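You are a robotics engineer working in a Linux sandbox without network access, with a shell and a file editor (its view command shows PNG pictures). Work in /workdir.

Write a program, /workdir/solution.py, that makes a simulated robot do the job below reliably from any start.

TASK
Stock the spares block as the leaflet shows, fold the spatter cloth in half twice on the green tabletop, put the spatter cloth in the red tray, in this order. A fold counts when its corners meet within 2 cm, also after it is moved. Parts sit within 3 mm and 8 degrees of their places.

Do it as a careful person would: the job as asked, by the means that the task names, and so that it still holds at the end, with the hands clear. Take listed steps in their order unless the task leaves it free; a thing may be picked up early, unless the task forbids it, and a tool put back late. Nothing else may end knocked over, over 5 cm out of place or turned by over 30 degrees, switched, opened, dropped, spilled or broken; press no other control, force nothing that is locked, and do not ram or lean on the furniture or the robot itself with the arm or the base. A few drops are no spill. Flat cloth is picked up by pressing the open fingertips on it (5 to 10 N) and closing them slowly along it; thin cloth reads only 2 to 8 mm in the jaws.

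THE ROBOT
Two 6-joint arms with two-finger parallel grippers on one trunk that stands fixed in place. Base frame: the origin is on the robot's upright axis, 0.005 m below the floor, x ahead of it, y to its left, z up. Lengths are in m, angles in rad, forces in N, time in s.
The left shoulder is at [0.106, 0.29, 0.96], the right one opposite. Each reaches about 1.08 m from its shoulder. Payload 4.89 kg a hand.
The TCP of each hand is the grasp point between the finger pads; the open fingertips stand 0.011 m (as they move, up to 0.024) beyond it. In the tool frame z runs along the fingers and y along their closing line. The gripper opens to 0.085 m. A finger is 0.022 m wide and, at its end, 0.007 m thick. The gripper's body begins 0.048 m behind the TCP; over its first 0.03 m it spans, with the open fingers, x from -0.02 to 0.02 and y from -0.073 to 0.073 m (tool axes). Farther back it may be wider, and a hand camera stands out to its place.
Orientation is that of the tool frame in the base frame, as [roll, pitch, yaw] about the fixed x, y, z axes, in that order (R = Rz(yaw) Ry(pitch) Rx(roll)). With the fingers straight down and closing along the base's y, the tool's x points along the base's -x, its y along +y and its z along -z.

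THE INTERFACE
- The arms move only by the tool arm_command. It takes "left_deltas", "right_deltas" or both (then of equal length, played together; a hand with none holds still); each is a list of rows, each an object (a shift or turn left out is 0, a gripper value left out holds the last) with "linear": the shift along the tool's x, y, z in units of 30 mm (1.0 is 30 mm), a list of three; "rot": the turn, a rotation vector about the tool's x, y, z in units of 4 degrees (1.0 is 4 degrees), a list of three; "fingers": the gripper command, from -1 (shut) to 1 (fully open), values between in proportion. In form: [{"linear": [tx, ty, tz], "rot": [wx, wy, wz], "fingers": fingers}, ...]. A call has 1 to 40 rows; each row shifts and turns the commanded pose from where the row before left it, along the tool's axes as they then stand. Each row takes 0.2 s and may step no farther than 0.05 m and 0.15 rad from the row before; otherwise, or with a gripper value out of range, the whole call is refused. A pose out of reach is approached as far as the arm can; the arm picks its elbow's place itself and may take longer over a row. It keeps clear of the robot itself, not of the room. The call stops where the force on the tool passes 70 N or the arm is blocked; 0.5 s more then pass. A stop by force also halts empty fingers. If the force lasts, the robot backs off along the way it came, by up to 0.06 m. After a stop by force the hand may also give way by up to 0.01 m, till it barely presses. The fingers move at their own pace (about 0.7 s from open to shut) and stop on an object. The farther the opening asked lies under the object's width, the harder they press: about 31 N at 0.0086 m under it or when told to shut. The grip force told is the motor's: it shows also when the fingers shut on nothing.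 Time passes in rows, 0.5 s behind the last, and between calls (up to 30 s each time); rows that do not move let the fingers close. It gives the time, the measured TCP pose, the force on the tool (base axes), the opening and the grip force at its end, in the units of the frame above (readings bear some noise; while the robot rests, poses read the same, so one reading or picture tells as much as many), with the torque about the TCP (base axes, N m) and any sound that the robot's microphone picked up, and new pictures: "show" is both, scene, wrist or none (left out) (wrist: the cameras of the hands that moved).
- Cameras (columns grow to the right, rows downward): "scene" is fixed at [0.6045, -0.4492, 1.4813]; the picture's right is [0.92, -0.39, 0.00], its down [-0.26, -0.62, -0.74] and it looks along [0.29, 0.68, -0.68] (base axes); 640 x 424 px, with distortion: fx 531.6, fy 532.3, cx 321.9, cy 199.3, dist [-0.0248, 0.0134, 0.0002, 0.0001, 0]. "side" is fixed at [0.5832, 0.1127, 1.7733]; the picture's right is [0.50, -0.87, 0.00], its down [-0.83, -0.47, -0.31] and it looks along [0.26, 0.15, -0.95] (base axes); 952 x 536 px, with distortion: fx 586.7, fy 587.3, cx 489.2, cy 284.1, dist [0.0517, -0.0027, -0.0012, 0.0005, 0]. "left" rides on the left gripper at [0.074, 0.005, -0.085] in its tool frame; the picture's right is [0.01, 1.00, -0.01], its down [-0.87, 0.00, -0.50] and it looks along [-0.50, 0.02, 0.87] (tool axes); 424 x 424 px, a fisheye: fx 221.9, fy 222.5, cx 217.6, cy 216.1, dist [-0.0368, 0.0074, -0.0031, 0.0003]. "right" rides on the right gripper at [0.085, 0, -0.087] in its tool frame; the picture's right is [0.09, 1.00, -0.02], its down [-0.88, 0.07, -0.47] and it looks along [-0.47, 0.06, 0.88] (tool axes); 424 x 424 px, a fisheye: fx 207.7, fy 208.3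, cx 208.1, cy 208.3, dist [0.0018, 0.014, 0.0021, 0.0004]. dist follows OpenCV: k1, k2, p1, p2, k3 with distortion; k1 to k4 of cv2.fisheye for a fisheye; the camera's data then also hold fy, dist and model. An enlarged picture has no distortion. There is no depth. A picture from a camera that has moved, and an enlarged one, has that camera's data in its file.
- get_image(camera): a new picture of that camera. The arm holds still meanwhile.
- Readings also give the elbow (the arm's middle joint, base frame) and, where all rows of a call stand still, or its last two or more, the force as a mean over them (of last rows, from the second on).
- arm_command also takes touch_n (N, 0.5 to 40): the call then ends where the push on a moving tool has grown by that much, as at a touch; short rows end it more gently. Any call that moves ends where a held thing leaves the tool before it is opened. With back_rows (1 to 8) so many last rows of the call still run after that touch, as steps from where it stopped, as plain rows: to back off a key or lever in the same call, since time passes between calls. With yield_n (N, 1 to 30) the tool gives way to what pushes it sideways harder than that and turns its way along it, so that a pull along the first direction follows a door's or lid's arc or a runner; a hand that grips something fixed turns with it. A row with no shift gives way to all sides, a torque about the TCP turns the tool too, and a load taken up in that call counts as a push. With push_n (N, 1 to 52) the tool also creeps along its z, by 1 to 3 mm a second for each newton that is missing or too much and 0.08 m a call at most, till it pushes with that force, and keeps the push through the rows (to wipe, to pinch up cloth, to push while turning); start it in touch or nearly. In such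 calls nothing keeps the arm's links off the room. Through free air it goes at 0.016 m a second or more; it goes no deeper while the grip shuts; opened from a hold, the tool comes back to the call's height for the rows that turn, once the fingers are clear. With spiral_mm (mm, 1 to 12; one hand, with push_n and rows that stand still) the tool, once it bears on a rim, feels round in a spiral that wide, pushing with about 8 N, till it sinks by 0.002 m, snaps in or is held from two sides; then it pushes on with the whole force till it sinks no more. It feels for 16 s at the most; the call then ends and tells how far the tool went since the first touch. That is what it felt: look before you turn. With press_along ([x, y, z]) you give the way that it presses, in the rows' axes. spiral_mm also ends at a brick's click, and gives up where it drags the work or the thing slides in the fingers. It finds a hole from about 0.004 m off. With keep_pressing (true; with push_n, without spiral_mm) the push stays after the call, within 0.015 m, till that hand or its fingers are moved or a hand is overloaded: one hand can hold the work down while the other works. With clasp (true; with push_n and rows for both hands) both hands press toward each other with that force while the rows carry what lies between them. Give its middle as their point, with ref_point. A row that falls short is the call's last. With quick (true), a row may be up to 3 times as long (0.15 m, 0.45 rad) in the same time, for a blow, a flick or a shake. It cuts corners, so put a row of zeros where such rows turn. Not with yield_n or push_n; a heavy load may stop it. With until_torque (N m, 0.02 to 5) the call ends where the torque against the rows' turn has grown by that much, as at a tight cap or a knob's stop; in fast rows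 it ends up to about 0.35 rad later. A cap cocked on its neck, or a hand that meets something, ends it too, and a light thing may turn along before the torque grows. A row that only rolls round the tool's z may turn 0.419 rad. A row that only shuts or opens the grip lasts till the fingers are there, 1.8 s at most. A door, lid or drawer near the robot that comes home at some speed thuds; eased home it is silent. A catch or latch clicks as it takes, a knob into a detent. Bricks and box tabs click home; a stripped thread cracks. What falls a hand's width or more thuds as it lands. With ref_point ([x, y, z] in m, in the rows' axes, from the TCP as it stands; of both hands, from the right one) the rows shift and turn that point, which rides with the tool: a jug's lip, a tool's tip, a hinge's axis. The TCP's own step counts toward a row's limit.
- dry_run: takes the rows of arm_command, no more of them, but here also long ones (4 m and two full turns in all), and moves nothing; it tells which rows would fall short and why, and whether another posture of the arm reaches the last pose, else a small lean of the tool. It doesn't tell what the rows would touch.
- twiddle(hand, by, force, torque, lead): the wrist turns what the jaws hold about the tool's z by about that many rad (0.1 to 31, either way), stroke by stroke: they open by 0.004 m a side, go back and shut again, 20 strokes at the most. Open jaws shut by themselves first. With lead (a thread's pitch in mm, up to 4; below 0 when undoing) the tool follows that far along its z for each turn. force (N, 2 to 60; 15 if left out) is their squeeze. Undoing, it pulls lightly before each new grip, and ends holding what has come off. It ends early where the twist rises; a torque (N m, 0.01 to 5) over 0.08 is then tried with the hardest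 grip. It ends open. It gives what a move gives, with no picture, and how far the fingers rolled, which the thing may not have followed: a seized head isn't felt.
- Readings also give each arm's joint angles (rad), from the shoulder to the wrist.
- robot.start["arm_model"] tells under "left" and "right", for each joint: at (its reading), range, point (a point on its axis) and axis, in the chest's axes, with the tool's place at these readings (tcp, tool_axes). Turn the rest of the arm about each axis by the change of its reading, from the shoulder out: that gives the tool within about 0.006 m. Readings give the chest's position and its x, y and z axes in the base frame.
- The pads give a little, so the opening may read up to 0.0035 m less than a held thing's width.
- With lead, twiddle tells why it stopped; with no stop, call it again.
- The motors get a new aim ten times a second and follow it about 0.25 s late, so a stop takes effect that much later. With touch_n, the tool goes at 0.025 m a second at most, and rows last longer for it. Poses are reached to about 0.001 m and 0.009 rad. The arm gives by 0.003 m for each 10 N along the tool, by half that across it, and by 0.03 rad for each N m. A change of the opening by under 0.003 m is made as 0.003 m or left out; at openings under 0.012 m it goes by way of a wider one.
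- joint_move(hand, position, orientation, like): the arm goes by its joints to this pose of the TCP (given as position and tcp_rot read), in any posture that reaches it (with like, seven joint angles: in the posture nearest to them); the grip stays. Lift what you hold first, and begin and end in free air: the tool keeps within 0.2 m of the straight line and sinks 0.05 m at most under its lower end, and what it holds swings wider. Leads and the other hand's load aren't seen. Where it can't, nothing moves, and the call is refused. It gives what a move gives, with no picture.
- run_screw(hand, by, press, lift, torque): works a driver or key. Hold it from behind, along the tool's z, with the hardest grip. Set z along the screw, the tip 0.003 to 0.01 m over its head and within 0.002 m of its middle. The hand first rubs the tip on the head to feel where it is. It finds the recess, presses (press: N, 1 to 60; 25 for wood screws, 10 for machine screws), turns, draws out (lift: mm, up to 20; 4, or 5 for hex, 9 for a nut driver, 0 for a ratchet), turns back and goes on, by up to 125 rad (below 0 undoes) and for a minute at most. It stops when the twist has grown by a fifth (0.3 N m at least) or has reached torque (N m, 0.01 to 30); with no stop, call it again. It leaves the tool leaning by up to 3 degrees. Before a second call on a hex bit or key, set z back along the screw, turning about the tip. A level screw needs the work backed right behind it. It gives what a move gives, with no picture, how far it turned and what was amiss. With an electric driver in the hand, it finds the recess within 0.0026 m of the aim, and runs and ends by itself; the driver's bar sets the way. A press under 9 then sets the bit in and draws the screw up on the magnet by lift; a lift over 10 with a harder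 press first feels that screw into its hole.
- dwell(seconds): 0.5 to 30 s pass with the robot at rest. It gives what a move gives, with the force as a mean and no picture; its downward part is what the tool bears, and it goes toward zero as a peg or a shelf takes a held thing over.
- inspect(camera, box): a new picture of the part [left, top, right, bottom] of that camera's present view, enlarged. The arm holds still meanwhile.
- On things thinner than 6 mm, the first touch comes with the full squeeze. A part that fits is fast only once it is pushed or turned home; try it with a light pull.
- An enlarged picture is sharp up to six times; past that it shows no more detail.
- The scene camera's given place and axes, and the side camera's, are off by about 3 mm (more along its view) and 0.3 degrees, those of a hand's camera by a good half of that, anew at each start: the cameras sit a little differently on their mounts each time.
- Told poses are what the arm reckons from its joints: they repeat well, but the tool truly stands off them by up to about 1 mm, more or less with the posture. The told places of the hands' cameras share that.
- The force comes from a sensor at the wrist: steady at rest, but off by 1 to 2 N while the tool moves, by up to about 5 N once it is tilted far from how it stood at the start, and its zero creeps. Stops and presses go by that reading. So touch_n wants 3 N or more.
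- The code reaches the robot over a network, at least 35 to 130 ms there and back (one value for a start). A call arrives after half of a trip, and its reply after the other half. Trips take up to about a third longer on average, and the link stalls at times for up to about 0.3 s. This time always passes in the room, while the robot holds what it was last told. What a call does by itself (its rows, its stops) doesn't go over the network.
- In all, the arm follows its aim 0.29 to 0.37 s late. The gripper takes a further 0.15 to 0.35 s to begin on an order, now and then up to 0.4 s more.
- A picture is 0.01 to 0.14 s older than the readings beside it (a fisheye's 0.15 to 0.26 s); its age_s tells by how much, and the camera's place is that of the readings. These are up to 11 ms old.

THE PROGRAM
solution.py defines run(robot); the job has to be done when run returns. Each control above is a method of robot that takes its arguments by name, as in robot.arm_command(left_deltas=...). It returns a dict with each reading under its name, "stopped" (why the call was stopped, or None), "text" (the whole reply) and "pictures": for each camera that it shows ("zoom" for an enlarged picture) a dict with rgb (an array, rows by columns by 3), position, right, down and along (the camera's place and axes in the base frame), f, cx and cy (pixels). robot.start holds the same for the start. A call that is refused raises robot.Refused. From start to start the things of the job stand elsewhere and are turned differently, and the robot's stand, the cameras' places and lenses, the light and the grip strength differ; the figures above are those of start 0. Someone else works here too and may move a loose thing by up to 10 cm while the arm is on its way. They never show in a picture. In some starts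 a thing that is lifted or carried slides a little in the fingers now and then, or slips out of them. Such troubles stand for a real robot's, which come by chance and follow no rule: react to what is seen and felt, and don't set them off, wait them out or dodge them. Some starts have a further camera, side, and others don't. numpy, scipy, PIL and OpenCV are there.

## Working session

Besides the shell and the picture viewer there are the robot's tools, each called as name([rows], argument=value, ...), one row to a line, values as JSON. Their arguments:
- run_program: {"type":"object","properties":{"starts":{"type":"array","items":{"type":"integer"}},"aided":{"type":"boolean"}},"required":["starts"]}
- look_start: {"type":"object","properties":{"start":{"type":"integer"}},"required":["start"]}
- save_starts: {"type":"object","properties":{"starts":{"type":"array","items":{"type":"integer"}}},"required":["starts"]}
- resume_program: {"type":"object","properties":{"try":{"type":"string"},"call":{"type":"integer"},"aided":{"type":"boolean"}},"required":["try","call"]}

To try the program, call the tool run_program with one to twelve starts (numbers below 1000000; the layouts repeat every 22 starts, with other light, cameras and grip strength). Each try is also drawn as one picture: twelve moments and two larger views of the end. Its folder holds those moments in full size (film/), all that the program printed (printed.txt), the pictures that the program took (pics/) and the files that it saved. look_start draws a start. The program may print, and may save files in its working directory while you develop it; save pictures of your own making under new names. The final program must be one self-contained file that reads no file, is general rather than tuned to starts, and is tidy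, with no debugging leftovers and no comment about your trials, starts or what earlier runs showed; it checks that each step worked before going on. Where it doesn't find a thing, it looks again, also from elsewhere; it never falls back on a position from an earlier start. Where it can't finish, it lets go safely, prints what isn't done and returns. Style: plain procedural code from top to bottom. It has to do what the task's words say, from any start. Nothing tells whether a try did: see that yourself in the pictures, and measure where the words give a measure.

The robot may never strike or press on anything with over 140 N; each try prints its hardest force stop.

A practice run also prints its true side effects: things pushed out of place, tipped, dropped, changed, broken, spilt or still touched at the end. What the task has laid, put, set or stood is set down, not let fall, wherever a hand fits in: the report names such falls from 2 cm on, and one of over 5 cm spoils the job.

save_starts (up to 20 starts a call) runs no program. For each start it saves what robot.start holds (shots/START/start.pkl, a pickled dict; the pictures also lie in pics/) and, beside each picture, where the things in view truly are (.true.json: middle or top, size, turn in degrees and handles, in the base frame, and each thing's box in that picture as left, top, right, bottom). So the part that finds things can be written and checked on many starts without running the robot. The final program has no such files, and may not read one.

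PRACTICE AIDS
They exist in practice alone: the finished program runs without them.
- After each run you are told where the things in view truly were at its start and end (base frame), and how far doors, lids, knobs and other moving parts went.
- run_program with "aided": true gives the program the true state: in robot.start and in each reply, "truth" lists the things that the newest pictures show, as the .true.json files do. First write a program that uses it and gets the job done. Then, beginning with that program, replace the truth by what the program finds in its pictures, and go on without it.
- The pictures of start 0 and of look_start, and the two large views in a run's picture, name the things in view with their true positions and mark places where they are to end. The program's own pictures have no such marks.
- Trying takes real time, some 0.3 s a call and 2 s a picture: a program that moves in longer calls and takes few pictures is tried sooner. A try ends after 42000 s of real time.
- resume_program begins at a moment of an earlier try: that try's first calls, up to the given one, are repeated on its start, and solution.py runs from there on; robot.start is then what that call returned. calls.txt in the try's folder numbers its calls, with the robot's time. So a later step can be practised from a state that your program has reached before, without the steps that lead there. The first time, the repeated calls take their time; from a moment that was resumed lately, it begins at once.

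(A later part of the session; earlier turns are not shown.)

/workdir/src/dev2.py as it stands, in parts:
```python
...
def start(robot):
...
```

run_program(starts=[238,247,248,249,250,251,252,253,254,255,256,257])

```text
start 238: the program ran to its end; ended at 570 s after 247 calls; force stops 1, the hardest at 118 N; side effects: none; picture: runs/100_start238/film.png
truly, at the start (base frame, m): spares block middle [0.798, 0.404, 0.77], turned -107.0 degrees; gas nozzle middle [0.738, 0.516, 0.772], turned 54.0 degrees; contact tip middle [0.75, 0.26, 0.752], turned 79.0 degrees; gas nozzle middle [0.717, 0.438, 0.772], turned 152.0 degrees; contact tip middle [0.701, 0.223, 0.752], turned 79.0 degrees; gas nozzle middle [0.672, 0.19, 0.772], turned 72.0 degrees; contact tip middle [0.827, 0.277, 0.752], turned 89.0 degrees; gas nozzle middle [0.696, 0.332, 0.772], turned -40.0 degrees; contact tip middle [0.811, 0.245, 0.752], turned 88.0 degrees; spatter cloth middle [0.813, 0.035, 0.747], its own corners [[0.689, 0.194, 0.747], [0.648, -0.081, 0.748], [0.94, -0.108, 0.747], [0.972, 0.134, 0.747]], 98% lying open; green tabletop top [0.935, -0.363, 0.746], turned -96.0 degrees; red tray top [1.009, 0.325, 0.75], turned -96.0 degrees; degreaser spray bottle middle [0.522, 0.685, 0.858], turned 150.0 degrees; blue work t-shirt middle [0.75, -0.373, 0.768], its own corners (two of the hem, then the upper outer ends) [[0.845, -0.185, 0.747], [0.754, -0.315, 0.747], [0.861, -0.419, 0.758], [0.839, -0.256, 0.762]], the middle of its top edge [0.747, -0.536, 0.787], 23% lying open
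truly, at the end (base frame, m): spares block middle [0.798, 0.404, 0.77], turned -107.0 degrees; gas nozzle middle [0.811, 0.378, 0.796], turned 38.0 degrees; contact tip middle [0.771, 0.39, 0.781], turned 75.0 degrees; gas nozzle middle [0.824, 0.419, 0.796], turned -163.0 degrees; contact tip middle [0.76, 0.349, 0.781], turned 31.0 degrees; gas nozzle middle [0.801, 0.337, 0.796], turned 128.0 degrees; contact tip middle [0.796, 0.472, 0.781], turned 165.0 degrees; gas nozzle middle [0.836, 0.459, 0.796], turned 36.0 degrees; contact tip middle [0.783, 0.431, 0.781], turned 152.0 degrees; spatter cloth middle [1.0, 0.334, 0.754], its own corners [[0.954, 0.409, 0.755], [0.95, 0.408, 0.756], [0.953, 0.401, 0.757], [0.958, 0.404, 0.751]], 26% lying open; green tabletop top [0.935, -0.363, 0.746], turned -96.0 degrees; red tray top [1.009, 0.325, 0.75], turned -96.0 degrees; degreaser spray bottle middle [0.522, 0.685, 0.858], turned 150.0 degrees

start 247: the program ran to its end; ended at 561 s after 249 calls; force stops 1, the hardest at 77 N; side effects: none; picture: runs/100_start247/film.png
truly, at the start (base frame, m): spares block middle [0.815, -0.185, 0.763], turned -122.0 degrees; gas nozzle middle [0.789, -0.11, 0.765], turned 91.0 degrees; contact tip middle [0.711, -0.198, 0.746], turned 51.0 degrees; gas nozzle middle [0.618, -0.265, 0.765], turned -103.0 degrees; contact tip middle [0.67, -0.249, 0.746], turned 45.0 degrees; gas nozzle middle [0.732, -0.149, 0.765], turned 32.0 degrees; contact tip middle [0.738, -0.267, 0.746], turned 60.0 degrees; gas nozzle middle [0.584, -0.312, 0.765], turned -107.0 degrees; contact tip middle [0.737, -0.34, 0.746], turned 65.0 degrees; spatter cloth middle [0.688, -0.517, 0.742], its own corners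 [[0.649, -0.318, 0.741], [0.488, -0.546, 0.742], [0.736, -0.702, 0.741], [0.875, -0.5, 0.741]], 97% lying open; green tabletop top [0.519, -0.874, 0.74], turned -131.0 degrees; red tray top [0.951, -0.359, 0.744], turned -126.0 degrees; degreaser spray bottle middle [0.82, 0.174, 0.853], turned 65.0 degrees; blue work t-shirt middle [0.36, -0.778, 0.763], its own corners (two of the hem, then the upper outer ends) [[0.545, -0.676, 0.742], [0.396, -0.732, 0.741], [0.426, -0.878, 0.753], [0.5, -0.731, 0.756]], the middle of its top edge [0.266, -0.911, 0.781], 23% lying open
truly, at the end (base frame, m): spares block middle [0.813, -0.184, 0.763], turned -123.0 degrees; gas nozzle middle [0.862, -0.144, 0.788], turned 141.0 degrees; contact tip middle [0.785, -0.19, 0.773], turned 43.0 degrees; gas nozzle middle [0.818, -0.212, 0.788], turned -70.0 degrees; contact tip middle [0.763, -0.225, 0.773], turned 119.0 degrees; gas nozzle middle [0.84, -0.178, 0.788], turned 66.0 degrees; contact tip middle [0.828, -0.122, 0.773], turned 29.0 degrees; gas nozzle middle [0.797, -0.246, 0.788], turned -69.0 degrees; contact tip middle [0.807, -0.156, 0.773], turned 46.0 degrees; spatter cloth middle [0.938, -0.357, 0.748], its own corners [[0.852, -0.378, 0.748], [0.85, -0.378, 0.747], [0.854, -0.374, 0.745], [0.857, -0.376, 0.75]], 26% lying open; green tabletop top [0.519, -0.874, 0.74], turned -131.0 degrees; red tray top [0.951, -0.359, 0.744], turned -126.0 degrees; round frame foot middle [0.701, 0.438, 0.761], turned 10.0 degrees

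start 248: the program ran to its end; ended at 586 s after 266 calls; force stops 0; side effects: none; picture: runs/100_start248/film.png
truly, at the start (base frame, m): spares block middle [0.719, 0.531, 0.768], turned -76.0 degrees; gas nozzle middle [0.635, 0.521, 0.77], turned 147.0 degrees; contact tip middle [0.665, 0.384, 0.75], turned 114.0 degrees; gas nozzle middle [0.87, 0.602, 0.77], turned -100.0 degrees; contact tip middle [0.649, 0.324, 0.75], turned 67.0 degrees; gas nozzle middle [0.617, 0.475, 0.77], turned -146.0 degrees; contact tip middle [0.731, 0.386, 0.75], turned 118.0 degrees; gas nozzle middle [0.616, 0.39, 0.77], turned -81.0 degrees; contact tip middle [0.756, 0.336, 0.75], turned 81.0 degrees; spatter cloth middle [0.793, 0.164, 0.745], its own corners [[0.628, 0.281, 0.744], [0.667, 0.005, 0.745], [0.955, 0.063, 0.744], [0.916, 0.305, 0.744]], 97% lying open; green tabletop top [0.963, -0.213, 0.743], turned -87.0 degrees; red tray top [0.918, 0.436, 0.748], turned -91.0 degrees; short steel tube middle [0.455, 0.724, 0.803], turned 104.0 degrees; blue work t-shirt middle [0.781, -0.253, 0.766], its own corners (two of the hem, then the upper outer ends) [[0.845, -0.051, 0.745], [0.776, -0.195, 0.745], [0.898, -0.281, 0.756], [0.85, -0.123, 0.759]], the middle of its top edge [0.804, -0.414, 0.784], 23% lying open
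truly, at the end (base frame, m): spares block middle [0.719, 0.531, 0.768], turned -76.0 degrees; gas nozzle middle [0.755, 0.473, 0.795], turned 128.0 degrees; contact tip middle [0.692, 0.547, 0.779], turned 138.0 degrees; gas nozzle middle [0.724, 0.6, 0.795], turned -52.0 degrees; contact tip middle [0.682, 0.589, 0.779], turned 150.0 degrees; gas nozzle middle [0.744, 0.516, 0.795], turned -68.0 degrees; contact tip middle [0.713, 0.463, 0.779], turned 138.0 degrees; gas nozzle middle [0.734, 0.558, 0.795], turned 9.0 degrees; contact tip middle [0.703, 0.505, 0.779], turned 76.0 degrees; spatter cloth middle [0.903, 0.447, 0.751], its own corners [[0.85, 0.517, 0.751], [0.849, 0.518, 0.752], [0.852, 0.515, 0.755], [0.854, 0.515, 0.748]], 26% lying open; green tabletop top [0.963, -0.213, 0.743], turned -87.0 degrees; red tray top [0.918, 0.436, 0.748], turned -91.0 degrees

start 249: the program ran to its end; ended at 577 s after 258 calls; force stops 0; side effects: none; picture: runs/100_start249/film.png
truly, at the start (base frame, m): spares block middle [0.723, 0.508, 0.772], turned -87.0 degrees; gas nozzle middle [0.632, 0.472, 0.774], turned 72.0 degrees; contact tip middle [0.682, 0.379, 0.754], turned 106.0 degrees; gas nozzle middle [0.634, 0.42, 0.774], turned 39.0 degrees; contact tip middle [0.65, 0.33, 0.754], turned 110.0 degrees; gas nozzle middle [0.868, 0.608, 0.774], turned 110.0 degrees; contact tip middle [0.78, 0.4, 0.754], turned 86.0 degrees; gas nozzle middle [0.638, 0.276, 0.774], turned 141.0 degrees; contact tip middle [0.772, 0.326, 0.754], turned 87.0 degrees; spatter cloth middle [0.869, 0.171, 0.75], its own corners [[0.733, 0.322, 0.749], [0.711, 0.044, 0.75], [1.004, 0.037, 0.749], [1.02, 0.281, 0.749]], 97% lying open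; green tabletop top [0.981, -0.21, 0.748], turned -87.0 degrees; red tray top [0.925, 0.445, 0.752], turned -89.0 degrees
truly, at the end (base frame, m): spares block middle [0.723, 0.508, 0.772], turned -87.0 degrees; gas nozzle middle [0.741, 0.573, 0.799], turned 70.0 degrees; contact tip middle [0.701, 0.528, 0.783], turned 91.0 degrees; gas nozzle middle [0.743, 0.531, 0.799], turned 98.0 degrees; contact tip middle [0.705, 0.444, 0.783], turned 134.0 degrees; gas nozzle middle [0.746, 0.488, 0.799], turned 142.0 degrees; contact tip middle [0.699, 0.57, 0.783], turned 134.0 degrees; gas nozzle middle [0.749, 0.446, 0.799], turned -139.0 degrees; contact tip middle [0.704, 0.486, 0.783], turned 89.0 degrees; spatter cloth middle [0.915, 0.461, 0.756], its own corners [[0.852, 0.525, 0.755], [0.85, 0.522, 0.755], [0.854, 0.519, 0.758], [0.853, 0.515, 0.753]], 26% lying open; green tabletop top [0.981, -0.21, 0.748], turned -87.0 degrees; red tray top [0.925, 0.445, 0.752], turned -89.0 degrees

start 250: the program ran to its end; ended at 559 s after 256 calls; force stops 0; side effects: none; picture: runs/100_start250/film.png
truly, at the start (base frame, m): spares block middle [0.844, 0.505, 0.758], turned -82.0 degrees; gas nozzle middle [0.745, 0.622, 0.761], turned -8.0 degrees; contact tip middle [0.782, 0.378, 0.741], turned 59.0 degrees; gas nozzle middle [0.771, 0.454, 0.761], turned 175.0 degrees; contact tip middle [0.777, 0.311, 0.741], turned 82.0 degrees; gas nozzle middle [0.722, 0.287, 0.761], turned -32.0 degrees; contact tip middle [0.865, 0.361, 0.741], turned 82.0 degrees; gas nozzle middle [0.828, 0.614, 0.761], turned -80.0 degrees; contact tip middle [0.839, 0.307, 0.741], turned 85.0 degrees; spatter cloth middle [0.947, 0.153,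 0.737], its own corners [[0.805, 0.298, 0.736], [0.794, 0.02, 0.737], [1.088, 0.024, 0.736], [1.093, 0.269, 0.736]], 98% lying open; green tabletop top [1.049, -0.236, 0.735], turned -90.0 degrees; red tray top [1.021, 0.456, 0.739], turned -89.0 degrees
truly, at the end (base frame, m): spares block middle [0.83, 0.478, 0.758], turned -82.0 degrees; gas nozzle middle [0.848, 0.501, 0.784], turned 4.0 degrees; contact tip middle [0.818, 0.414, 0.769], turned 118.0 degrees; gas nozzle middle [0.853, 0.46, 0.784], turned -111.0 degrees; contact tip middle [0.807, 0.495, 0.769], turned 90.0 degrees; gas nozzle middle [0.842, 0.541, 0.784], turned 61.0 degrees; contact tip middle [0.802, 0.535, 0.769], turned 120.0 degrees; gas nozzle middle [0.859, 0.419, 0.784], turned -155.0 degrees; contact tip middle [0.812, 0.454, 0.769], turned 61.0 degrees; spatter cloth middle [1.012, 0.442, 0.743], its own corners [[0.95, 0.384, 0.745], [0.947, 0.382, 0.747], [0.953, 0.387, 0.749], [0.95, 0.384, 0.74]], 26% lying open; green tabletop top [1.049, -0.236, 0.735], turned -90.0 degrees; red tray top [1.021, 0.456, 0.739], turned -89.0 degrees

start 251: the program ran to its end; ended at 530 s after 250 calls; force stops 0; side effects: none; picture: runs/100_start251/film.png
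truly, at the start (base frame, m): spares block middle [0.9, -0.182, 0.76], turned -134.0 degrees; gas nozzle middle [0.821, -0.109, 0.762], turned 23.0 degrees; contact tip middle [0.731, -0.196, 0.742], turned 43.0 degrees; gas nozzle middle [0.85, -0.063, 0.762], turned -108.0 degrees; contact tip middle [0.717, -0.257, 0.742], turned 46.0 degrees; gas nozzle middle [0.677, -0.228, 0.762], turned -113.0 degrees; contact tip middle [0.806, -0.259, 0.742], turned 46.0 degrees; gas nozzle middle [0.779, -0.188, 0.762], turned -153.0 degrees; contact tip middle [0.77, -0.327, 0.742], turned 48.0 degrees; spatter cloth middle [0.677, -0.47, 0.737], its own corners [[0.688, -0.268, 0.737], [0.475, -0.448, 0.738], [0.677, -0.661, 0.737], [0.861, -0.499, 0.737]], 97% lying open; green tabletop top [0.492, -0.818, 0.736], turned -137.0 degrees; red tray top [0.955, -0.365, 0.74], turned -136.0 degrees; degreaser spray bottle middle [0.913, 0.202, 0.848], turned 170.0 degrees; blue work t-shirt middle [0.346, -0.704, 0.758], its own corners (two of the hem, then the upper outer ends) [[0.541, -0.624, 0.737], [0.386, -0.663, 0.737], [0.399, -0.811, 0.748], [0.49, -0.674, 0.752]], the middle of its top edge [0.237, -0.824, 0.777], 23% lying open
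truly, at the end (base frame, m): spares block middle [0.9, -0.182, 0.76], turned -134.0 degrees; gas nozzle middle [0.93, -0.181, 0.787], turned 16.0 degrees; contact tip middle [0.87, -0.182, 0.771], turned -1.0 degrees; gas nozzle middle [0.9, -0.211, 0.787], turned -93.0 degrees; contact tip middle [0.84, -0.212, 0.771], turned 44.0 degrees; gas nozzle middle [0.87, -0.242, 0.787], turned -83.0 degrees; contact tip middle [0.929, -0.121, 0.771], turned 45.0 degrees; gas nozzle middle [0.959, -0.151, 0.787], turned -142.0 degrees; contact tip middle [0.899, -0.152, 0.771], turned 45.0 degrees; spatter cloth middle [0.938, -0.366, 0.744], its own corners [[0.848, -0.365, 0.744], [0.849, -0.368, 0.743], [0.854, -0.371, 0.741], [0.853, -0.363, 0.746]], 26% lying open; green tabletop top [0.492, -0.818, 0.736], turned -137.0 degrees; red tray top [0.955, -0.365, 0.74], turned -136.0 degrees

start 252: the program ran to its end; ended at 534 s after 252 calls; force stops 0; side effects: none; picture: runs/100_start252/film.png
truly, at the start (base frame, m): spares block middle [0.885, -0.131, 0.767], turned -139.0 degrees; gas nozzle middle [0.881, 0.008, 0.77], turned 124.0 degrees; contact tip middle [0.753, -0.137, 0.748], turned 15.0 degrees; gas nozzle middle [0.565, -0.315, 0.77], turned 177.0 degrees; contact tip middle [0.716, -0.224, 0.748], turned 39.0 degrees; gas nozzle middle [0.823, -0.041, 0.77], turned -112.0 degrees; contact tip middle [0.78, -0.209, 0.748], turned 41.0 degrees; gas nozzle middle [0.917, -0.012, 0.77], turned -35.0 degrees; contact tip middle [0.801, -0.307, 0.748], turned 32.0 degrees; spatter cloth middle [0.709, -0.42, 0.743], its own corners [[0.697, -0.219, 0.743], [0.506, -0.422, 0.744], [0.731, -0.611, 0.743], [0.895, -0.429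, 0.743]], 96% lying open; green tabletop top [0.524, -0.8, 0.742], turned -134.0 degrees; red tray top [0.998, -0.279, 0.746], turned -147.0 degrees; short steel tube middle [0.86, 0.217, 0.802], turned -86.0 degrees; degreaser spray bottle middle [0.991, 0.128, 0.854], turned -135.0 degrees
truly, at the end (base frame, m): spares block middle [0.885, -0.131, 0.767], turned -139.0 degrees; gas nozzle middle [0.883, -0.162, 0.795], turned 142.0 degrees; contact tip middle [0.853, -0.128, 0.779], turned 8.0 degrees; gas nozzle middle [0.848, -0.192, 0.795], turned -169.0 degrees; contact tip middle [0.82, -0.157, 0.779], turned 24.0 degrees; gas nozzle middle [0.917, -0.133, 0.795], turned -95.0 degrees; contact tip middle [0.921, -0.07, 0.779], turned 59.0 degrees; gas nozzle middle [0.95, -0.105, 0.795], turned -17.0 degrees; contact tip middle [0.887, -0.099, 0.779], turned 30.0 degrees; spatter cloth middle [0.992, -0.28, 0.751], its own corners [[0.901, -0.263, 0.752], [0.902, -0.265, 0.75], [0.909, -0.266, 0.748], [0.906, -0.263, 0.756]], 26% lying open; green tabletop top [0.524, -0.8, 0.742], turned -134.0 degrees; red tray top [0.998, -0.279, 0.746], turned -147.0 degrees

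start 253: the program ran to its end; ended at 560 s after 247 calls; force stops 0; side effects: none; picture: runs/100_start253/film.png
truly, at the start (base frame, m): spares block middle [0.772, 0.426, 0.772], turned -98.0 degrees; gas nozzle middle [0.756, 0.54, 0.774], turned -140.0 degrees; contact tip middle [0.664, 0.304, 0.755], turned 97.0 degrees; gas nozzle middle [0.719, 0.472, 0.774], turned 145.0 degrees; contact tip middle [0.686, 0.268, 0.755], turned 87.0 degrees; gas nozzle middle [0.657, 0.118, 0.774], turned 159.0 degrees; contact tip middle [0.785, 0.236, 0.755], turned 93.0 degrees; gas nozzle middle [0.66, 0.378, 0.774], turned -84.0 degrees; contact tip middle [0.757, 0.307, 0.755], turned 105.0 degrees; spatter cloth middle [0.864, 0.074, 0.751], its own corners [[0.715, 0.211, 0.75], [0.719, -0.067, 0.752], [1.011, -0.048, 0.75], [1.004, 0.197, 0.75]], 97% lying open; green tabletop top [0.965, -0.3, 0.75], turned -91.0 degrees; red tray top [0.967, 0.364, 0.754], turned -105.0 degrees; blue work t-shirt middle [0.782, -0.328, 0.772], its own corners (two of the hem, then the upper outer ends) [[0.858, -0.131, 0.751], [0.78, -0.27, 0.751], [0.897, -0.363, 0.762], [0.859, -0.203, 0.765]], the middle of its top edge [0.795, -0.49, 0.79], 23% lying open
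truly, at the end (base frame, m): spares block middle [0.772, 0.426, 0.772], turned -98.0 degrees; gas nozzle middle [0.8, 0.482, 0.797], turned 175.0 degrees; contact tip middle [0.743, 0.37, 0.782], turned 120.0 degrees; gas nozzle middle [0.794, 0.443, 0.797], turned -172.0 degrees; contact tip middle [0.749, 0.409, 0.782], turned 75.0 degrees; gas nozzle middle [0.783, 0.363, 0.797], turned -111.0 degrees; contact tip middle [0.755, 0.449, 0.782], turned 90.0 degrees; gas nozzle middle [0.789, 0.404, 0.797], turned -26.0 degrees; contact tip middle [0.761, 0.488, 0.782], turned 136.0 degrees; spatter cloth middle [0.96, 0.36, 0.757], its own corners [[0.881, 0.319, 0.756], [0.881, 0.316, 0.758], [0.886, 0.322, 0.76], [0.889, 0.321, 0.755]], 26% lying open; green tabletop top [0.965, -0.3, 0.75], turned -91.0 degrees; red tray top [0.967, 0.364, 0.754], turned -105.0 degrees

start 254: the program ran to its end; ended at 556 s after 247 calls; force stops 0; side effects: none; picture: runs/100_start254/film.png
truly, at the start (base frame, m): spares block middle [0.92, -0.114, 0.759], turned -119.0 degrees; gas nozzle middle [0.983, -0.024, 0.762], turned 39.0 degrees; contact tip middle [0.779, -0.157, 0.742], turned 52.0 degrees; gas nozzle middle [0.809, -0.059, 0.762], turned -68.0 degrees; contact tip middle [0.747, -0.2, 0.742], turned 66.0 degrees; gas nozzle middle [0.852, -0.055, 0.762], turned -18.0 degrees; contact tip middle [0.834, -0.207, 0.742], turned 50.0 degrees; gas nozzle middle [0.784, -0.123, 0.762], turned -41.0 degrees; contact tip middle [0.837, -0.29, 0.742], turned 61.0 degrees; spatter cloth middle [0.736, -0.413, 0.737], its own corners [[0.731, -0.211, 0.737], [0.533, -0.407, 0.738], [0.751, -0.604, 0.737], [0.921, -0.429, 0.737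]], 96% lying open; green tabletop top [0.543, -0.772, 0.736], turned -134.0 degrees; red tray top [1.036, -0.287, 0.74], turned -134.0 degrees; blue work t-shirt middle [0.391, -0.666, 0.758], its own corners (two of the hem, then the upper outer ends) [[0.582, -0.576, 0.737], [0.429, -0.623, 0.737], [0.45, -0.771, 0.748], [0.533, -0.629, 0.752]], the middle of its top edge [0.288, -0.793, 0.777], 23% lying open
truly, at the end (base frame, m): spares block middle [0.92, -0.114, 0.759], turned -119.0 degrees; gas nozzle middle [0.969, -0.069, 0.786], turned 42.0 degrees; contact tip middle [0.891, -0.122, 0.771], turned 61.0 degrees; gas nozzle middle [0.906, -0.18, 0.786], turned -36.0 degrees; contact tip middle [0.87, -0.159, 0.771], turned 90.0 degrees; gas nozzle middle [0.949, -0.106, 0.786], turned 22.0 degrees; contact tip middle [0.933, -0.048, 0.771], turned 72.0 degrees; gas nozzle middle [0.927, -0.142, 0.786], turned -25.0 degrees; contact tip middle [0.911, -0.085, 0.771], turned 45.0 degrees; spatter cloth middle [1.03, -0.281, 0.745], its own corners [[0.939, -0.295, 0.746], [0.942, -0.297, 0.744], [0.947, -0.296, 0.742], [0.945, -0.292, 0.751]], 26% lying open; green tabletop top [0.543, -0.772, 0.736], turned -134.0 degrees; red tray top [1.036, -0.287, 0.74], turned -134.0 degrees; blue work t-shirt middle [0.391, -0.666, 0.758], its own corners (two of the hem, then the upper outer ends) [[0.582, -0.576, 0.737], [0.429, -0.623, 0.737], [0.45, -0.771, 0.748], [0.533, -0.629, 0.752]], the middle of its top edge [0.288, -0.793, 0.777], 23% lying open

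start 255: the program ran to its end; ended at 567 s after 258 calls; force stops 0; side effects: none; picture: runs/100_start255/film.png
truly, at the start (base frame, m): spares block middle [0.728, 0.44, 0.768], turned -98.0 degrees; gas nozzle middle [0.624, 0.36, 0.771], turned 45.0 degrees; contact tip middle [0.666, 0.316, 0.75], turned 98.0 degrees; gas nozzle middle [0.652, 0.521, 0.771], turned 32.0 degrees; contact tip middle [0.655, 0.279, 0.75], turned 80.0 degrees; gas nozzle middle [0.645, 0.394, 0.771], turned -112.0 degrees; contact tip middle [0.731, 0.322, 0.75], turned 87.0 degrees; gas nozzle middle [0.612, 0.214, 0.771], turned 41.0 degrees; contact tip middle [0.825, 0.28, 0.75], turned 57.0 degrees; spatter cloth middle [0.8, 0.077, 0.746], its own corners [[0.654, 0.216, 0.745], [0.654, -0.062, 0.746], [0.947, -0.046, 0.745], [0.943, 0.197, 0.745]], 96% lying open; green tabletop top [0.927, -0.293, 0.744], turned -90.0 degrees; red tray top [0.947, 0.425, 0.748], turned -90.0 degrees
truly, at the end (base frame, m): spares block middle [0.727, 0.44, 0.768], turned -98.0 degrees; gas nozzle middle [0.745, 0.415, 0.795], turned 82.0 degrees; contact tip middle [0.703, 0.422, 0.78], turned 105.0 degrees; gas nozzle middle [0.752, 0.458, 0.795], turned 34.0 degrees; contact tip middle [0.697, 0.379, 0.78], turned 120.0 degrees; gas nozzle middle [0.757, 0.501, 0.795], turned -53.0 degrees; contact tip middle [0.715, 0.507, 0.78], turned 135.0 degrees; gas nozzle middle [0.74, 0.372, 0.795], turned 98.0 degrees; contact tip middle [0.709, 0.464, 0.78], turned 120.0 degrees; spatter cloth middle [0.943, 0.408, 0.753], its own corners [[0.869, 0.356, 0.753], [0.873, 0.354, 0.754], [0.879, 0.356, 0.756], [0.873, 0.361, 0.749]], 26% lying open; green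 tabletop top [0.927, -0.293, 0.744], turned -90.0 degrees; red tray top [0.947, 0.425, 0.748], turned -90.0 degrees

start 256: the program ran to its end; ended at 543 s after 251 calls; force stops 0; side effects: none; picture: runs/100_start256/film.png
truly, at the start (base frame, m): spares block middle [0.893, -0.156, 0.762], turned -139.0 degrees; gas nozzle middle [0.739, -0.136, 0.764], turned -36.0 degrees; contact tip middle [0.726, -0.172, 0.744], turned 64.0 degrees; gas nozzle middle [0.777, -0.189, 0.764], turned 74.0 degrees; contact tip middle [0.719, -0.219, 0.744], turned 38.0 degrees; gas nozzle middle [0.835, -0.089, 0.764], turned -65.0 degrees; contact tip middle [0.83, -0.257, 0.744], turned 44.0 degrees; gas nozzle middle [0.781, -0.094, 0.764], turned -75.0 degrees; contact tip middle [0.818, -0.347, 0.744], turned 37.0 degrees; spatter cloth middle [0.717, -0.443, 0.74], its own corners [[0.705, -0.242, 0.739], [0.515, -0.444, 0.74], [0.74, -0.633, 0.739], [0.904, -0.449, 0.739]], 94% lying open; green tabletop top [0.538, -0.827, 0.738], turned -132.0 degrees; red tray top [1.006, -0.31, 0.742], turned -130.0 degrees; blue work t-shirt middle [0.382, -0.726, 0.761], its own corners (two of the hem, then the upper outer ends) [[0.57, -0.63, 0.739], [0.419, -0.682, 0.739], [0.445, -0.829, 0.75], [0.523, -0.684, 0.754]], the middle of its top edge [0.284, -0.856, 0.779], 23% lying open
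truly, at the end (base frame, m): spares block middle [0.893, -0.156, 0.762], turned -139.0 degrees; gas nozzle middle [0.859, -0.213, 0.788], turned -51.0 degrees; contact tip middle [0.832, -0.182, 0.773], turned 31.0 degrees; gas nozzle middle [0.955, -0.13, 0.788], turned 104.0 degrees; contact tip middle [0.864, -0.154, 0.773], turned 30.0 degrees; gas nozzle middle [0.923, -0.159, 0.788], turned -49.0 degrees; contact tip middle [0.927, -0.098, 0.773], turned 45.0 degrees; gas nozzle middle [0.891, -0.186, 0.788], turned -61.0 degrees; contact tip middle [0.895, -0.126, 0.773], turned 30.0 degrees; spatter cloth middle [0.998, -0.304, 0.747], its own corners [[0.909, -0.319, 0.746], [0.908, -0.324, 0.745], [0.915, -0.322, 0.743], [0.913, -0.317, 0.75]], 26% lying open; green tabletop top [0.538, -0.827, 0.738], turned -132.0 degrees; red tray top [1.006, -0.31, 0.742], turned -130.0 degrees

start 257: the program ran to its end; ended at 550 s after 246 calls; force stops 0; side effects: none; picture: runs/100_start257/film.png
truly, at the start (base frame, m): spares block middle [0.782, -0.24, 0.769], turned -135.0 degrees; gas nozzle middle [0.772, -0.102, 0.772], turned 69.0 degrees; contact tip middle [0.664, -0.276, 0.752], turned 39.0 degrees; gas nozzle middle [0.641, -0.229, 0.772], turned -41.0 degrees; contact tip middle [0.615, -0.279, 0.752], turned 35.0 degrees; gas nozzle middle [0.725, -0.141, 0.772], turned 77.0 degrees; contact tip middle [0.703, -0.33, 0.752], turned 47.0 degrees; gas nozzle middle [0.891, -0.177, 0.772], turned -92.0 degrees; contact tip middle [0.654, -0.357, 0.752], turned 45.0 degrees; spatter cloth middle [0.622, -0.539, 0.748], its own corners [[0.63, -0.337, 0.747], [0.42, -0.52, 0.748], [0.625, -0.731, 0.747], [0.807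, -0.567, 0.747]], 97% lying open; green tabletop top [0.412, -0.887, 0.746], turned -136.0 degrees; red tray top [0.922, -0.366, 0.75], turned -130.0 degrees; round frame foot middle [0.75, 0.431, 0.765], turned -46.0 degrees; blue work t-shirt middle [0.263, -0.776, 0.769], its own corners (two of the hem, then the upper outer ends) [[0.456, -0.692, 0.748], [0.302, -0.734, 0.748], [0.319, -0.882, 0.759], [0.406, -0.743, 0.762]], the middle of its top edge [0.157, -0.9, 0.787], 23% lying open; round frame foot middle [0.766, 0.388, 0.765], turned -66.0 degrees; round frame foot middle [0.793, 0.473, 0.765], turned -46.0 degrees
truly, at the end (base frame, m): spares block middle [0.782, -0.24, 0.769], turned -135.0 degrees; gas nozzle middle [0.812, -0.24, 0.795], turned 100.0 degrees; contact tip middle [0.782, -0.21, 0.78], turned 29.0 degrees; gas nozzle middle [0.782, -0.269, 0.795], turned -15.0 degrees; contact tip middle [0.724, -0.268, 0.78], turned 29.0 degrees; gas nozzle middle [0.753, -0.298, 0.795], turned 113.0 degrees; contact tip middle [0.811, -0.182, 0.78], turned 14.0 degrees; gas nozzle middle [0.841, -0.211, 0.795], turned -107.0 degrees; contact tip middle [0.753, -0.24, 0.78], turned 29.0 degrees; spatter cloth middle [0.912, -0.364, 0.754], its own corners [[0.829, -0.374, 0.755], [0.824, -0.381, 0.753], [0.826, -0.379, 0.751], [0.83, -0.378, 0.756]], 26% lying open; green tabletop top [0.412, -0.887, 0.746], turned -136.0 degrees; red tray top [0.922, -0.366, 0.75], turned -130.0 degrees
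```

```bash
cd /workdir && ls runs/100_start238 runs/100_start238/film; cat runs/100_start238/printed.txt; awk '{printf "%s:%s%s ", $1,$2,substr($4,1,1)} END{print ""}' runs/100_start238/calls.txt; grep -v 'arm_command$\|get_image$\|inspect$\|dwell$' runs/100_start238/calls.txt runs/100_start247/calls.txt; ./mk dev2 xf
```

```text
runs/100_start238:
calls.txt
film
film.png
pics
printed.txt
solution.py

runs/100_start238/film:
00_0s.png
01_25s.png
02_55s.png
03_79s.png
04_104s.png
05_138s.png
06_190s.png
07_243s.png
08_300s.png
09_379s.png
10_476s.png
11_570s.png
1:4.5a 2:4.8g 3:6.2a 4:6.4g 5:6.9i 6:10.7a 7:10.9i 8:12.5a 9:12.7i 10:15.8a 11:16.0i 12:19.2a 13:19.3i 14:23.4a 15:23.5g 16:24.0i 17:24.7i 18:28.3i 19:30.4i 20:34.0a 21:40.7a 22:42.1a 23:45.3a 24:45.5i 25:47.1a 26:49.6a 27:51.1a 28:55.0a 29:55.1i 30:56.3a 31:59.0a 32:60.4a 33:61.8a 34:62.0i 35:65.9a 36:66.0i 37:67.7a 38:70.2a 39:71.8a 40:74.8a 41:75.0i 42:76.2a 43:78.8a 44:80.2a 45:81.7a 46:81.8i 47:84.5a 48:84.7i 49:86.3a 50:88.7a 51:90.3a 52:92.8a 53:92.9i 54:94.1a 55:96.8a 56:98.2a 57:99.6a 58:99.8i 59:103.8a 60:104.0i 61:106.0a 62:108.4a 63:110.0a 64:113.5a 65:113.7i 66:114.8a 67:117.4a 68:118.9a 69:120.3a 70:120.4i 71:124.8a 72:125.0i 73:127.2a 74:129.7a 75:131.2a 76:137.8a 77:141.0a 78:142.5a 79:143.7a 80:143.8i 81:151.7a 82:155.2a 83:156.2a 84:157.9a 85:165.0a 86:165.1i 87:166.3a 88:168.9a 89:170.1a 90:171.8a 91:171.9i 92:177.8a 93:178.1i 94:179.8a 95:182.3a 96:183.7a 97:190.3a 98:193.1a 99:194.4a 100:195.6a 101:195.8i 102:203.9a 103:207.4a 104:208.5a 105:209.9a 106:217.4a 107:217.6i 108:218.8a 109:221.4a 110:222.6a 111:224.3a 112:224.4i 113:230.3a 114:230.5i 115:232.3a 116:234.7a 117:236.1a 118:242.6a 119:245.4a 120:246.9a 121:248.1a 122:248.2i 123:256.2a 124:259.8a 125:260.9a 126:262.3a 127:269.8a 128:269.9i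 129:271.0a 130:273.1a 131:275.4a 132:276.8a 133:278.4a 134:278.6i 135:285.2a 136:285.4i 137:286.9a 138:289.4a 139:290.8a 140:297.2a 141:300.4a 142:301.8a 143:303.0a 144:303.1i 145:311.1a 146:314.6a 147:315.7a 148:317.5a 149:324.5a 150:324.7i 151:325.8a 152:328.4a 153:329.8a 154:331.4a 155:331.6i 156:338.0a 157:338.1g 158:338.6i 159:339.2i 160:343.1a 161:343.2g 162:347.2a 163:349.2a 164:353.9a 165:355.4a 166:360.1a 167:361.5a 168:367.4a 169:367.7g 170:372.4a 171:373.8a 172:374.0g 173:374.2g 174:376.3a 175:379.1a 176:381.3a 177:384.1a 178:385.6a 179:390.3a 180:390.5g 181:394.6a 182:396.8a 183:398.4a 184:400.3a 185:403.0a 186:408.5a 187:412.2d 188:419.1a 189:419.2g 190:419.4g 191:422.5a 192:424.2a 193:427.5a 194:433.0a 195:433.1g 196:435.0a 197:437.1a 198:437.2g 199:438.5a 200:441.2a 201:443.5a 202:450.3a 203:451.7a 204:456.2a 205:456.3g 206:460.8a 207:463.0a 208:464.7a 209:467.9a 210:470.5a 211:475.5a 212:475.7g 213:480.4a 214:483.2a 215:484.8a 216:486.2a 217:487.9a 218:490.9a 219:495.6a 220:495.7g 221:498.0a 222:500.1a 223:500.2g 224:501.5a 225:504.0a 226:506.3a 227:515.1a 228:516.4a 229:517.8a 230:522.6a 231:522.7g 232:526.2a 233:528.5a 234:530.1a 235:533.3a 236:536.1a 237:540.4a 238:543.7a 239:543.8g 240:547.8a 241:550.4a 242:555.0a 243:556.7a 244:559.9a 245:565.3a 246:565.5g 247:569.8a 
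```

View /workdir/runs/100_start238/film.png

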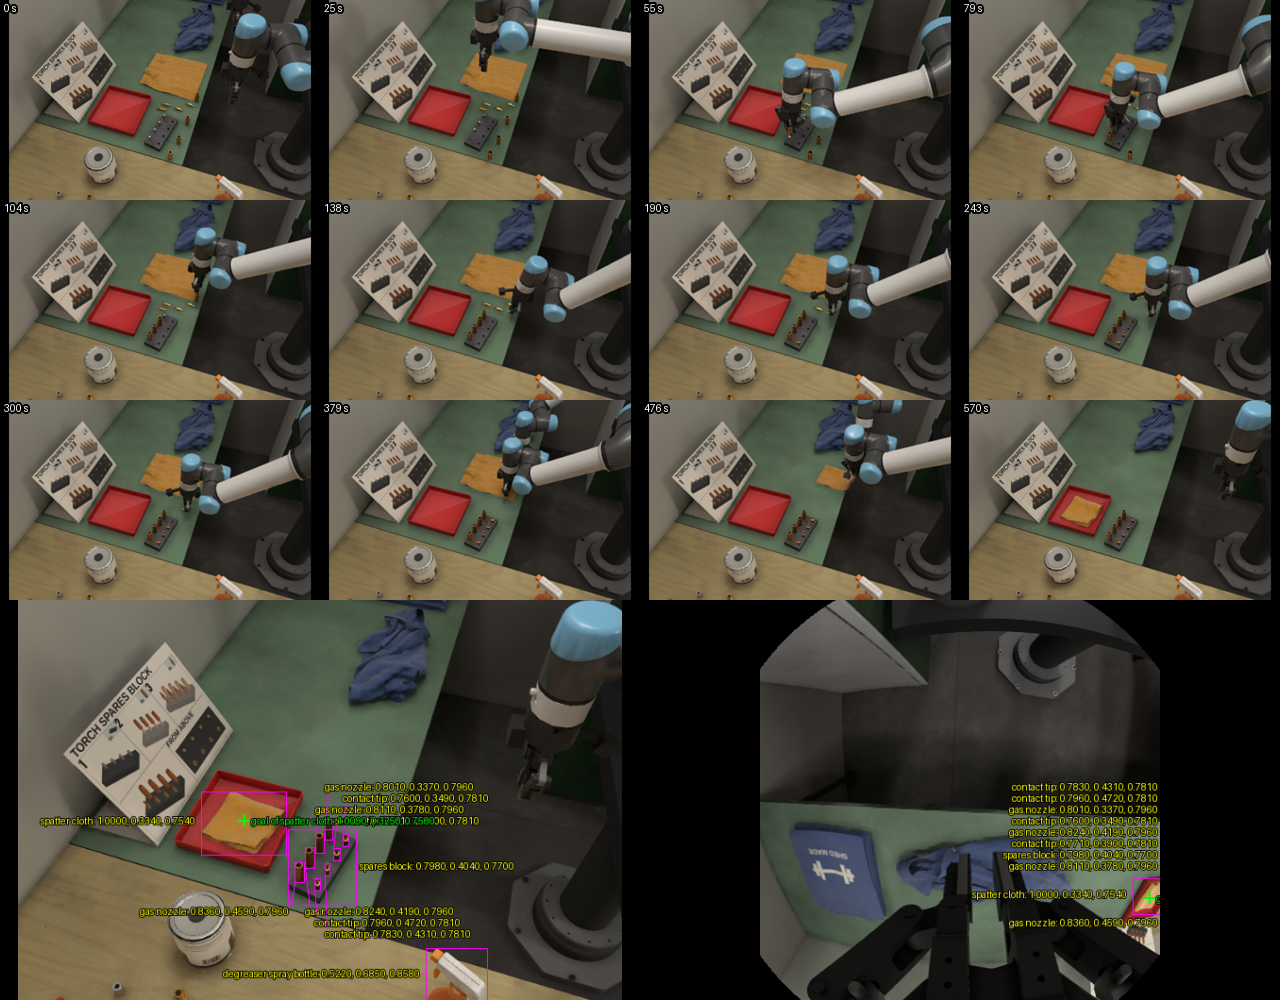

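run_program(starts=[238,247], aided=true)

```text
start 238: the program ran to its end; ended at 580 s after 260 calls; force stops 0; side effects: none; picture: runs/101_start238/film.png
truly, at the start (base frame, m): spares block middle [0.798, 0.404, 0.77], turned -107.0 degrees; gas nozzle middle [0.738, 0.516, 0.772], turned 54.0 degrees; contact tip middle [0.75, 0.26, 0.752], turned 79.0 degrees; gas nozzle middle [0.717, 0.438, 0.772], turned 152.0 degrees; contact tip middle [0.701, 0.223, 0.752], turned 79.0 degrees; gas nozzle middle [0.672, 0.19, 0.772], turned 72.0 degrees; contact tip middle [0.827, 0.277, 0.752], turned 89.0 degrees; gas nozzle middle [0.696, 0.332, 0.772], turned -40.0 degrees; contact tip middle [0.811, 0.245, 0.752], turned 88.0 degrees; spatter cloth middle [0.813, 0.035, 0.747], its own corners [[0.689, 0.194, 0.747], [0.648, -0.081, 0.748], [0.94, -0.108, 0.747], [0.972, 0.134, 0.747]], 98% lying open; green tabletop top [0.935, -0.363, 0.746], turned -96.0 degrees; red tray top [1.009, 0.325, 0.75], turned -96.0 degrees; degreaser spray bottle middle [0.522, 0.685, 0.858], turned 150.0 degrees; blue work t-shirt middle [0.75, -0.373, 0.768], its own corners (two of the hem, then the upper outer ends) [[0.845, -0.185, 0.747], [0.754, -0.315, 0.747], [0.861, -0.419, 0.758], [0.839, -0.256, 0.762]], the middle of its top edge [0.747, -0.536, 0.787], 23% lying open
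truly, at the end (base frame, m): spares block middle [0.798, 0.404, 0.77], turned -107.0 degrees; gas nozzle middle [0.812, 0.378, 0.796], turned 38.0 degrees; contact tip middle [0.771, 0.39, 0.781], turned 53.0 degrees; gas nozzle middle [0.824, 0.419, 0.796], turned -163.0 degrees; contact tip middle [0.759, 0.349, 0.781], turned 119.0 degrees; gas nozzle middle [0.8, 0.338, 0.796], turned 147.0 degrees; contact tip middle [0.795, 0.471, 0.781], turned 105.0 degrees; gas nozzle middle [0.837, 0.46, 0.796], turned 43.0 degrees; contact tip middle [0.783, 0.431, 0.781], turned 123.0 degrees; spatter cloth middle [0.996, 0.332, 0.754], its own corners [[0.951, 0.408, 0.761], [0.952, 0.409, 0.763], [0.954, 0.401, 0.763], [0.955, 0.405, 0.752]], 26% lying open; green tabletop top [0.935, -0.363, 0.746], turned -96.0 degrees; red tray top [1.009, 0.325, 0.75], turned -96.0 degrees; degreaser spray bottle middle [0.522, 0.685, 0.858], turned 150.0 degrees

start 247: the program ran to its end; ended at 541 s after 258 calls; force stops 0; side effects: none; picture: runs/101_start247/film.png
truly, at the start (base frame, m): spares block middle [0.815, -0.185, 0.763], turned -122.0 degrees; gas nozzle middle [0.789, -0.11, 0.765], turned 91.0 degrees; contact tip middle [0.711, -0.198, 0.746], turned 51.0 degrees; gas nozzle middle [0.618, -0.265, 0.765], turned -103.0 degrees; contact tip middle [0.67, -0.249, 0.746], turned 45.0 degrees; gas nozzle middle [0.732, -0.149, 0.765], turned 32.0 degrees; contact tip middle [0.738, -0.267, 0.746], turned 60.0 degrees; gas nozzle middle [0.584, -0.312, 0.765], turned -107.0 degrees; contact tip middle [0.737, -0.34, 0.746], turned 65.0 degrees; spatter cloth middle [0.688, -0.517, 0.742], its own corners [[0.649, -0.318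, 0.741], [0.488, -0.546, 0.742], [0.736, -0.702, 0.741], [0.875, -0.5, 0.741]], 97% lying open; green tabletop top [0.519, -0.874, 0.74], turned -131.0 degrees; red tray top [0.951, -0.359, 0.744], turned -126.0 degrees; degreaser spray bottle middle [0.82, 0.174, 0.853], turned 65.0 degrees; blue work t-shirt middle [0.36, -0.778, 0.763], its own corners (two of the hem, then the upper outer ends) [[0.545, -0.676, 0.742], [0.396, -0.732, 0.741], [0.426, -0.878, 0.753], [0.5, -0.731, 0.756]], the middle of its top edge [0.266, -0.911, 0.781], 23% lying open
truly, at the end (base frame, m): spares block middle [0.815, -0.185, 0.763], turned -122.0 degrees; gas nozzle middle [0.864, -0.143, 0.788], turned 142.0 degrees; contact tip middle [0.787, -0.191, 0.773], turned 44.0 degrees; gas nozzle middle [0.821, -0.212, 0.788], turned -69.0 degrees; contact tip middle [0.765, -0.225, 0.773], turned 91.0 degrees; gas nozzle middle [0.842, -0.178, 0.788], turned 67.0 degrees; contact tip middle [0.83, -0.122, 0.773], turned 36.0 degrees; gas nozzle middle [0.799, -0.247, 0.788], turned -66.0 degrees; contact tip middle [0.808, -0.157, 0.773], turned 61.0 degrees; spatter cloth middle [0.938, -0.357, 0.748], its own corners [[0.853, -0.379, 0.749], [0.847, -0.379, 0.748], [0.852, -0.374, 0.745], [0.86, -0.376, 0.751]], 26% lying open; green tabletop top [0.519, -0.874, 0.74], turned -131.0 degrees; red tray top [0.951, -0.359, 0.744], turned -126.0 degrees; round frame foot middle [0.701, 0.438, 0.761], turned 10.0 degrees
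```

```bash
cd /workdir && for d in $(ls -d runs/10[1-9]_start238 runs/10[1-9]_start247); do echo $d; grep -n 'STOP\|SOUND\|SHORT\|LOST' $d/log.txt | cut -c1-260; done; awk '{printf "%s:%s%s ", $1,$2,substr($4,1,1)} END{print ""}' runs/100_start247/calls.txt
```

```text
runs/101_start238
runs/101_start247
1:4.2a 2:4.3g 3:5.9a 4:5.9g 5:6.3i 6:10.1a 7:10.2i 8:11.8a 9:11.8i 10:14.9a 11:15.0i 12:18.1a 13:18.1i 14:22.2a 15:22.3g 16:22.8i 17:23.6i 18:26.9i 19:28.9i 20:32.7a 21:38.9a 22:40.2a 23:43.9a 24:44.0i 25:45.5a 26:47.8a 27:49.1a 28:52.5a 29:52.5i 30:53.6a 31:55.5a 32:59.6a 33:60.9a 34:62.2a 35:62.3i 36:65.1a 37:65.2i 38:66.7a 39:69.1a 40:70.4a 41:72.9a 42:73.0i 43:74.0a 44:76.6a 45:77.9a 46:79.2a 47:79.3i 48:82.4a 49:82.5i 50:83.9a 51:86.2a 52:87.6a 53:90.3a 54:90.4i 55:91.4a 56:94.0a 57:95.4a 58:96.7a 59:96.8i 60:99.9a 61:100.0i 62:101.5a 63:103.8a 64:105.3a 65:108.2a 66:108.3i 67:109.3a 68:111.7a 69:112.8a 70:114.2a 71:114.2i 72:119.8a 73:119.9i 74:122.0a 75:124.4a 76:125.9a 77:132.6a 78:135.4a 79:136.7a 80:137.8a 81:137.9i 82:142.8a 83:146.2a 84:147.1a 85:148.4a 86:156.0a 87:156.0i 88:157.1a 89:159.6a 90:160.9a 91:162.4a 92:162.5i 93:168.4a 94:168.4i 95:170.1a 96:172.4a 97:174.0a 98:180.9a 99:183.9a 100:185.2a 101:186.3a 102:186.4i 103:194.9a 104:198.3a 105:199.2a 106:200.5a 107:208.5a 108:208.5i 109:209.6a 110:212.1a 111:213.4a 112:214.9a 113:215.0i 114:217.7a 115:217.8i 116:219.6a 117:221.9a 118:223.2a 119:229.8a 120:232.5a 121:233.8a 122:235.0a 123:235.0i 124:239.9a 125:243.3a 126:244.2a 127:245.6a 128:253.3a 129:253.4i 130:254.4a 131:256.9a 132:258.0a 133:259.6a 134:259.6i 135:262.2a 136:262.3i 137:263.9a 138:266.2a 139:267.8a 140:274.1a 141:276.8a 142:277.9a 143:279.1a 144:279.1i 145:287.1a 146:290.3a 147:291.2a 148:292.5a 149:299.7a 150:299.8i 151:300.8a 152:302.8a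 153:304.4a 154:319.5a 155:321.2a 156:322.7a 157:322.8i 158:325.3a 159:325.3g 160:325.6i 161:326.1i 162:329.8a 163:329.9g 164:336.2a 165:339.1a 166:343.5a 167:344.8a 168:348.9a 169:350.2a 170:357.2a 171:357.3g 172:362.8a 173:364.1a 174:364.1g 175:364.2g 176:365.4a 177:367.8a 178:369.9a 179:375.2a 180:376.5a 181:382.6a 182:382.6g 183:388.4a 184:390.7a 185:392.3a 186:395.4a 187:397.9a 188:403.3a 189:406.9d 190:413.6a 191:413.7g 192:413.8g 193:416.8a 194:418.4a 195:421.4a 196:428.3a 197:428.4g 198:430.5a 199:432.4a 200:432.5g 201:433.6a 202:436.1a 203:438.2a 204:445.0a 205:446.3a 206:450.3a 207:450.3g 208:456.4a 209:458.6a 210:460.2a 211:463.3a 212:465.8a 213:470.5a 214:470.5g 215:475.0a 216:477.6a 217:479.1a 218:480.7a 219:482.2a 220:485.2a 221:491.9a 222:492.0g 223:493.7a 224:495.7a 225:495.8g 226:496.9a 227:499.1a 228:501.3a 229:510.0a 230:510.9a 231:512.2a 232:517.6a 233:517.6g 234:520.6a 235:522.8a 236:524.3a 237:527.4a 238:530.0a 239:533.9a 240:537.0a 241:537.1g 242:541.3a 243:543.7a 244:547.5a 245:549.0a 246:552.2a 247:556.5a 248:556.6g 249:560.5a 
```

```bash
cd /workdir && cat > solution.py <<'EOF'
def run(robot):
    print(robot.start.get("stopped"))
    print("\n".join(l for l in robot.start["text"].splitlines() if not any(w in l for w in ("joint", "elbow", "chest")))[:900])
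EOF
python - <<'EOF'
import glob,json
for s in (238,247):
    fs=sorted(glob.glob(f'/workdir/runs/100_start{s}/pics/*.png')); calls=[l.split() for l in open(f'/workdir/runs/100_start{s}/calls.txt')]
    pc=[c[0] for c in calls if c[3] in('inspect','get_image')]; fs=[f for f in fs if '/000_' not in f]
    print(s,len(pc),len(fs),' '.join(f"{c}:{f.split('/')[-1][:3]}" for c,f in zip(pc,fs) if 20<int(c)<160))
EOF
```

```text
238 59 59 24:030 29:037 34:043 36:046 41:052 46:058 48:061 53:067 58:073 60:076 65:082 70:088 72:091 80:100 86:108 91:113 93:116 101:125 107:133 112:138 114:141 122:150 128:158 134:164 136:167 144:176 150:183 155:188 157:191 158:192 159:193
247 59 59 24:031 29:037 35:045 37:047 42:054 47:060 49:062 54:068 59:075 61:077 66:083 71:089 73:092 81:101 87:109 92:114 94:117 102:126 108:134 113:139 115:141 123:151 129:158 134:164 136:166 144:175 150:182 157:190 159:192
```

resume_program(try="100_start238", call=131)

```text
start 238: the program ran to its end; ended at 275 s after 0 calls; force stops 0; side effects: kit tip0 is still touched; picture: runs/102_start238/film.png
truly, at the start (base frame, m): spares block middle [0.798, 0.404, 0.77], turned -107.0 degrees; gas nozzle middle [0.738, 0.516, 0.772], turned 54.0 degrees; contact tip middle [0.75, 0.26, 0.752], turned 79.0 degrees; gas nozzle middle [0.717, 0.438, 0.772], turned 152.0 degrees; contact tip middle [0.701, 0.223, 0.752], turned 79.0 degrees; gas nozzle middle [0.672, 0.19, 0.772], turned 72.0 degrees; contact tip middle [0.827, 0.277, 0.752], turned 89.0 degrees; gas nozzle middle [0.696, 0.332, 0.772], turned -40.0 degrees; contact tip middle [0.811, 0.245, 0.752], turned 88.0 degrees; spatter cloth middle [0.813, 0.035, 0.747], its own corners [[0.689, 0.194, 0.747], [0.648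, -0.081, 0.748], [0.94, -0.108, 0.747], [0.972, 0.134, 0.747]], 98% lying open; green tabletop top [0.935, -0.363, 0.746], turned -96.0 degrees; red tray top [1.009, 0.325, 0.75], turned -96.0 degrees; degreaser spray bottle middle [0.522, 0.685, 0.858], turned 150.0 degrees; blue work t-shirt middle [0.75, -0.373, 0.768], its own corners (two of the hem, then the upper outer ends) [[0.845, -0.185, 0.747], [0.754, -0.315, 0.747], [0.861, -0.419, 0.758], [0.839, -0.256, 0.762]], the middle of its top edge [0.747, -0.536, 0.787], 23% lying open
truly, at the end (base frame, m): spares block middle [0.798, 0.404, 0.77], turned -107.0 degrees; gas nozzle middle [0.811, 0.378, 0.796], turned 38.0 degrees; contact tip middle [0.771, 0.39, 0.784], turned 75.0 degrees; gas nozzle middle [0.824, 0.419, 0.796], turned -163.0 degrees; contact tip middle [0.701, 0.223, 0.752], turned 79.0 degrees; gas nozzle middle [0.801, 0.337, 0.796], turned 128.0 degrees; contact tip middle [0.796, 0.472, 0.781], turned 165.0 degrees; gas nozzle middle [0.836, 0.459, 0.796], turned 36.0 degrees; contact tip middle [0.783, 0.431, 0.781], turned 152.0 degrees; spatter cloth middle [0.813, 0.035, 0.748], its own corners [[0.689, 0.194, 0.748], [0.648, -0.081, 0.748], [0.939, -0.108, 0.747], [0.97, 0.134, 0.747]], 97% lying open; green tabletop top [0.935, -0.363, 0.746], turned -96.0 degrees; red tray top [1.009, 0.325, 0.75], turned -96.0 degrees; red tray middle [1.009, 0.325, 0.763], turned -96.0 degrees; black paint tin middle [0.983, 0.628, 0.806], turned 94.0 degrees; degreaser spray bottle middle [0.522, 0.685, 0.858], turned 150.0 degrees; flanged bronze bush middle [0.688, 0.78, 0.758], turned -20.0 degrees
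None
time_s: 275.4
left_position: [0.761, 0.3928, 0.804]
left_tcp_rot: [-3.141, -0.235, -0.264]
left_ft_force: [-0.1, -0.4, 0.2]
left_moment: [0.07, 0.01, 0.03]
left_width: 0.014
left_gripper_force: 25.5
right_position: [0.4595, -0.4194, 1.1293]
right_tcp_rot: [-3.142, 0.002, 3.142]
right_ft_force: [0.8, 0.1, 0.7]
right_moment: [-0.02, 0.12, 0.0]
right_width: 0.0852
right_gripper_force: 0.0
```

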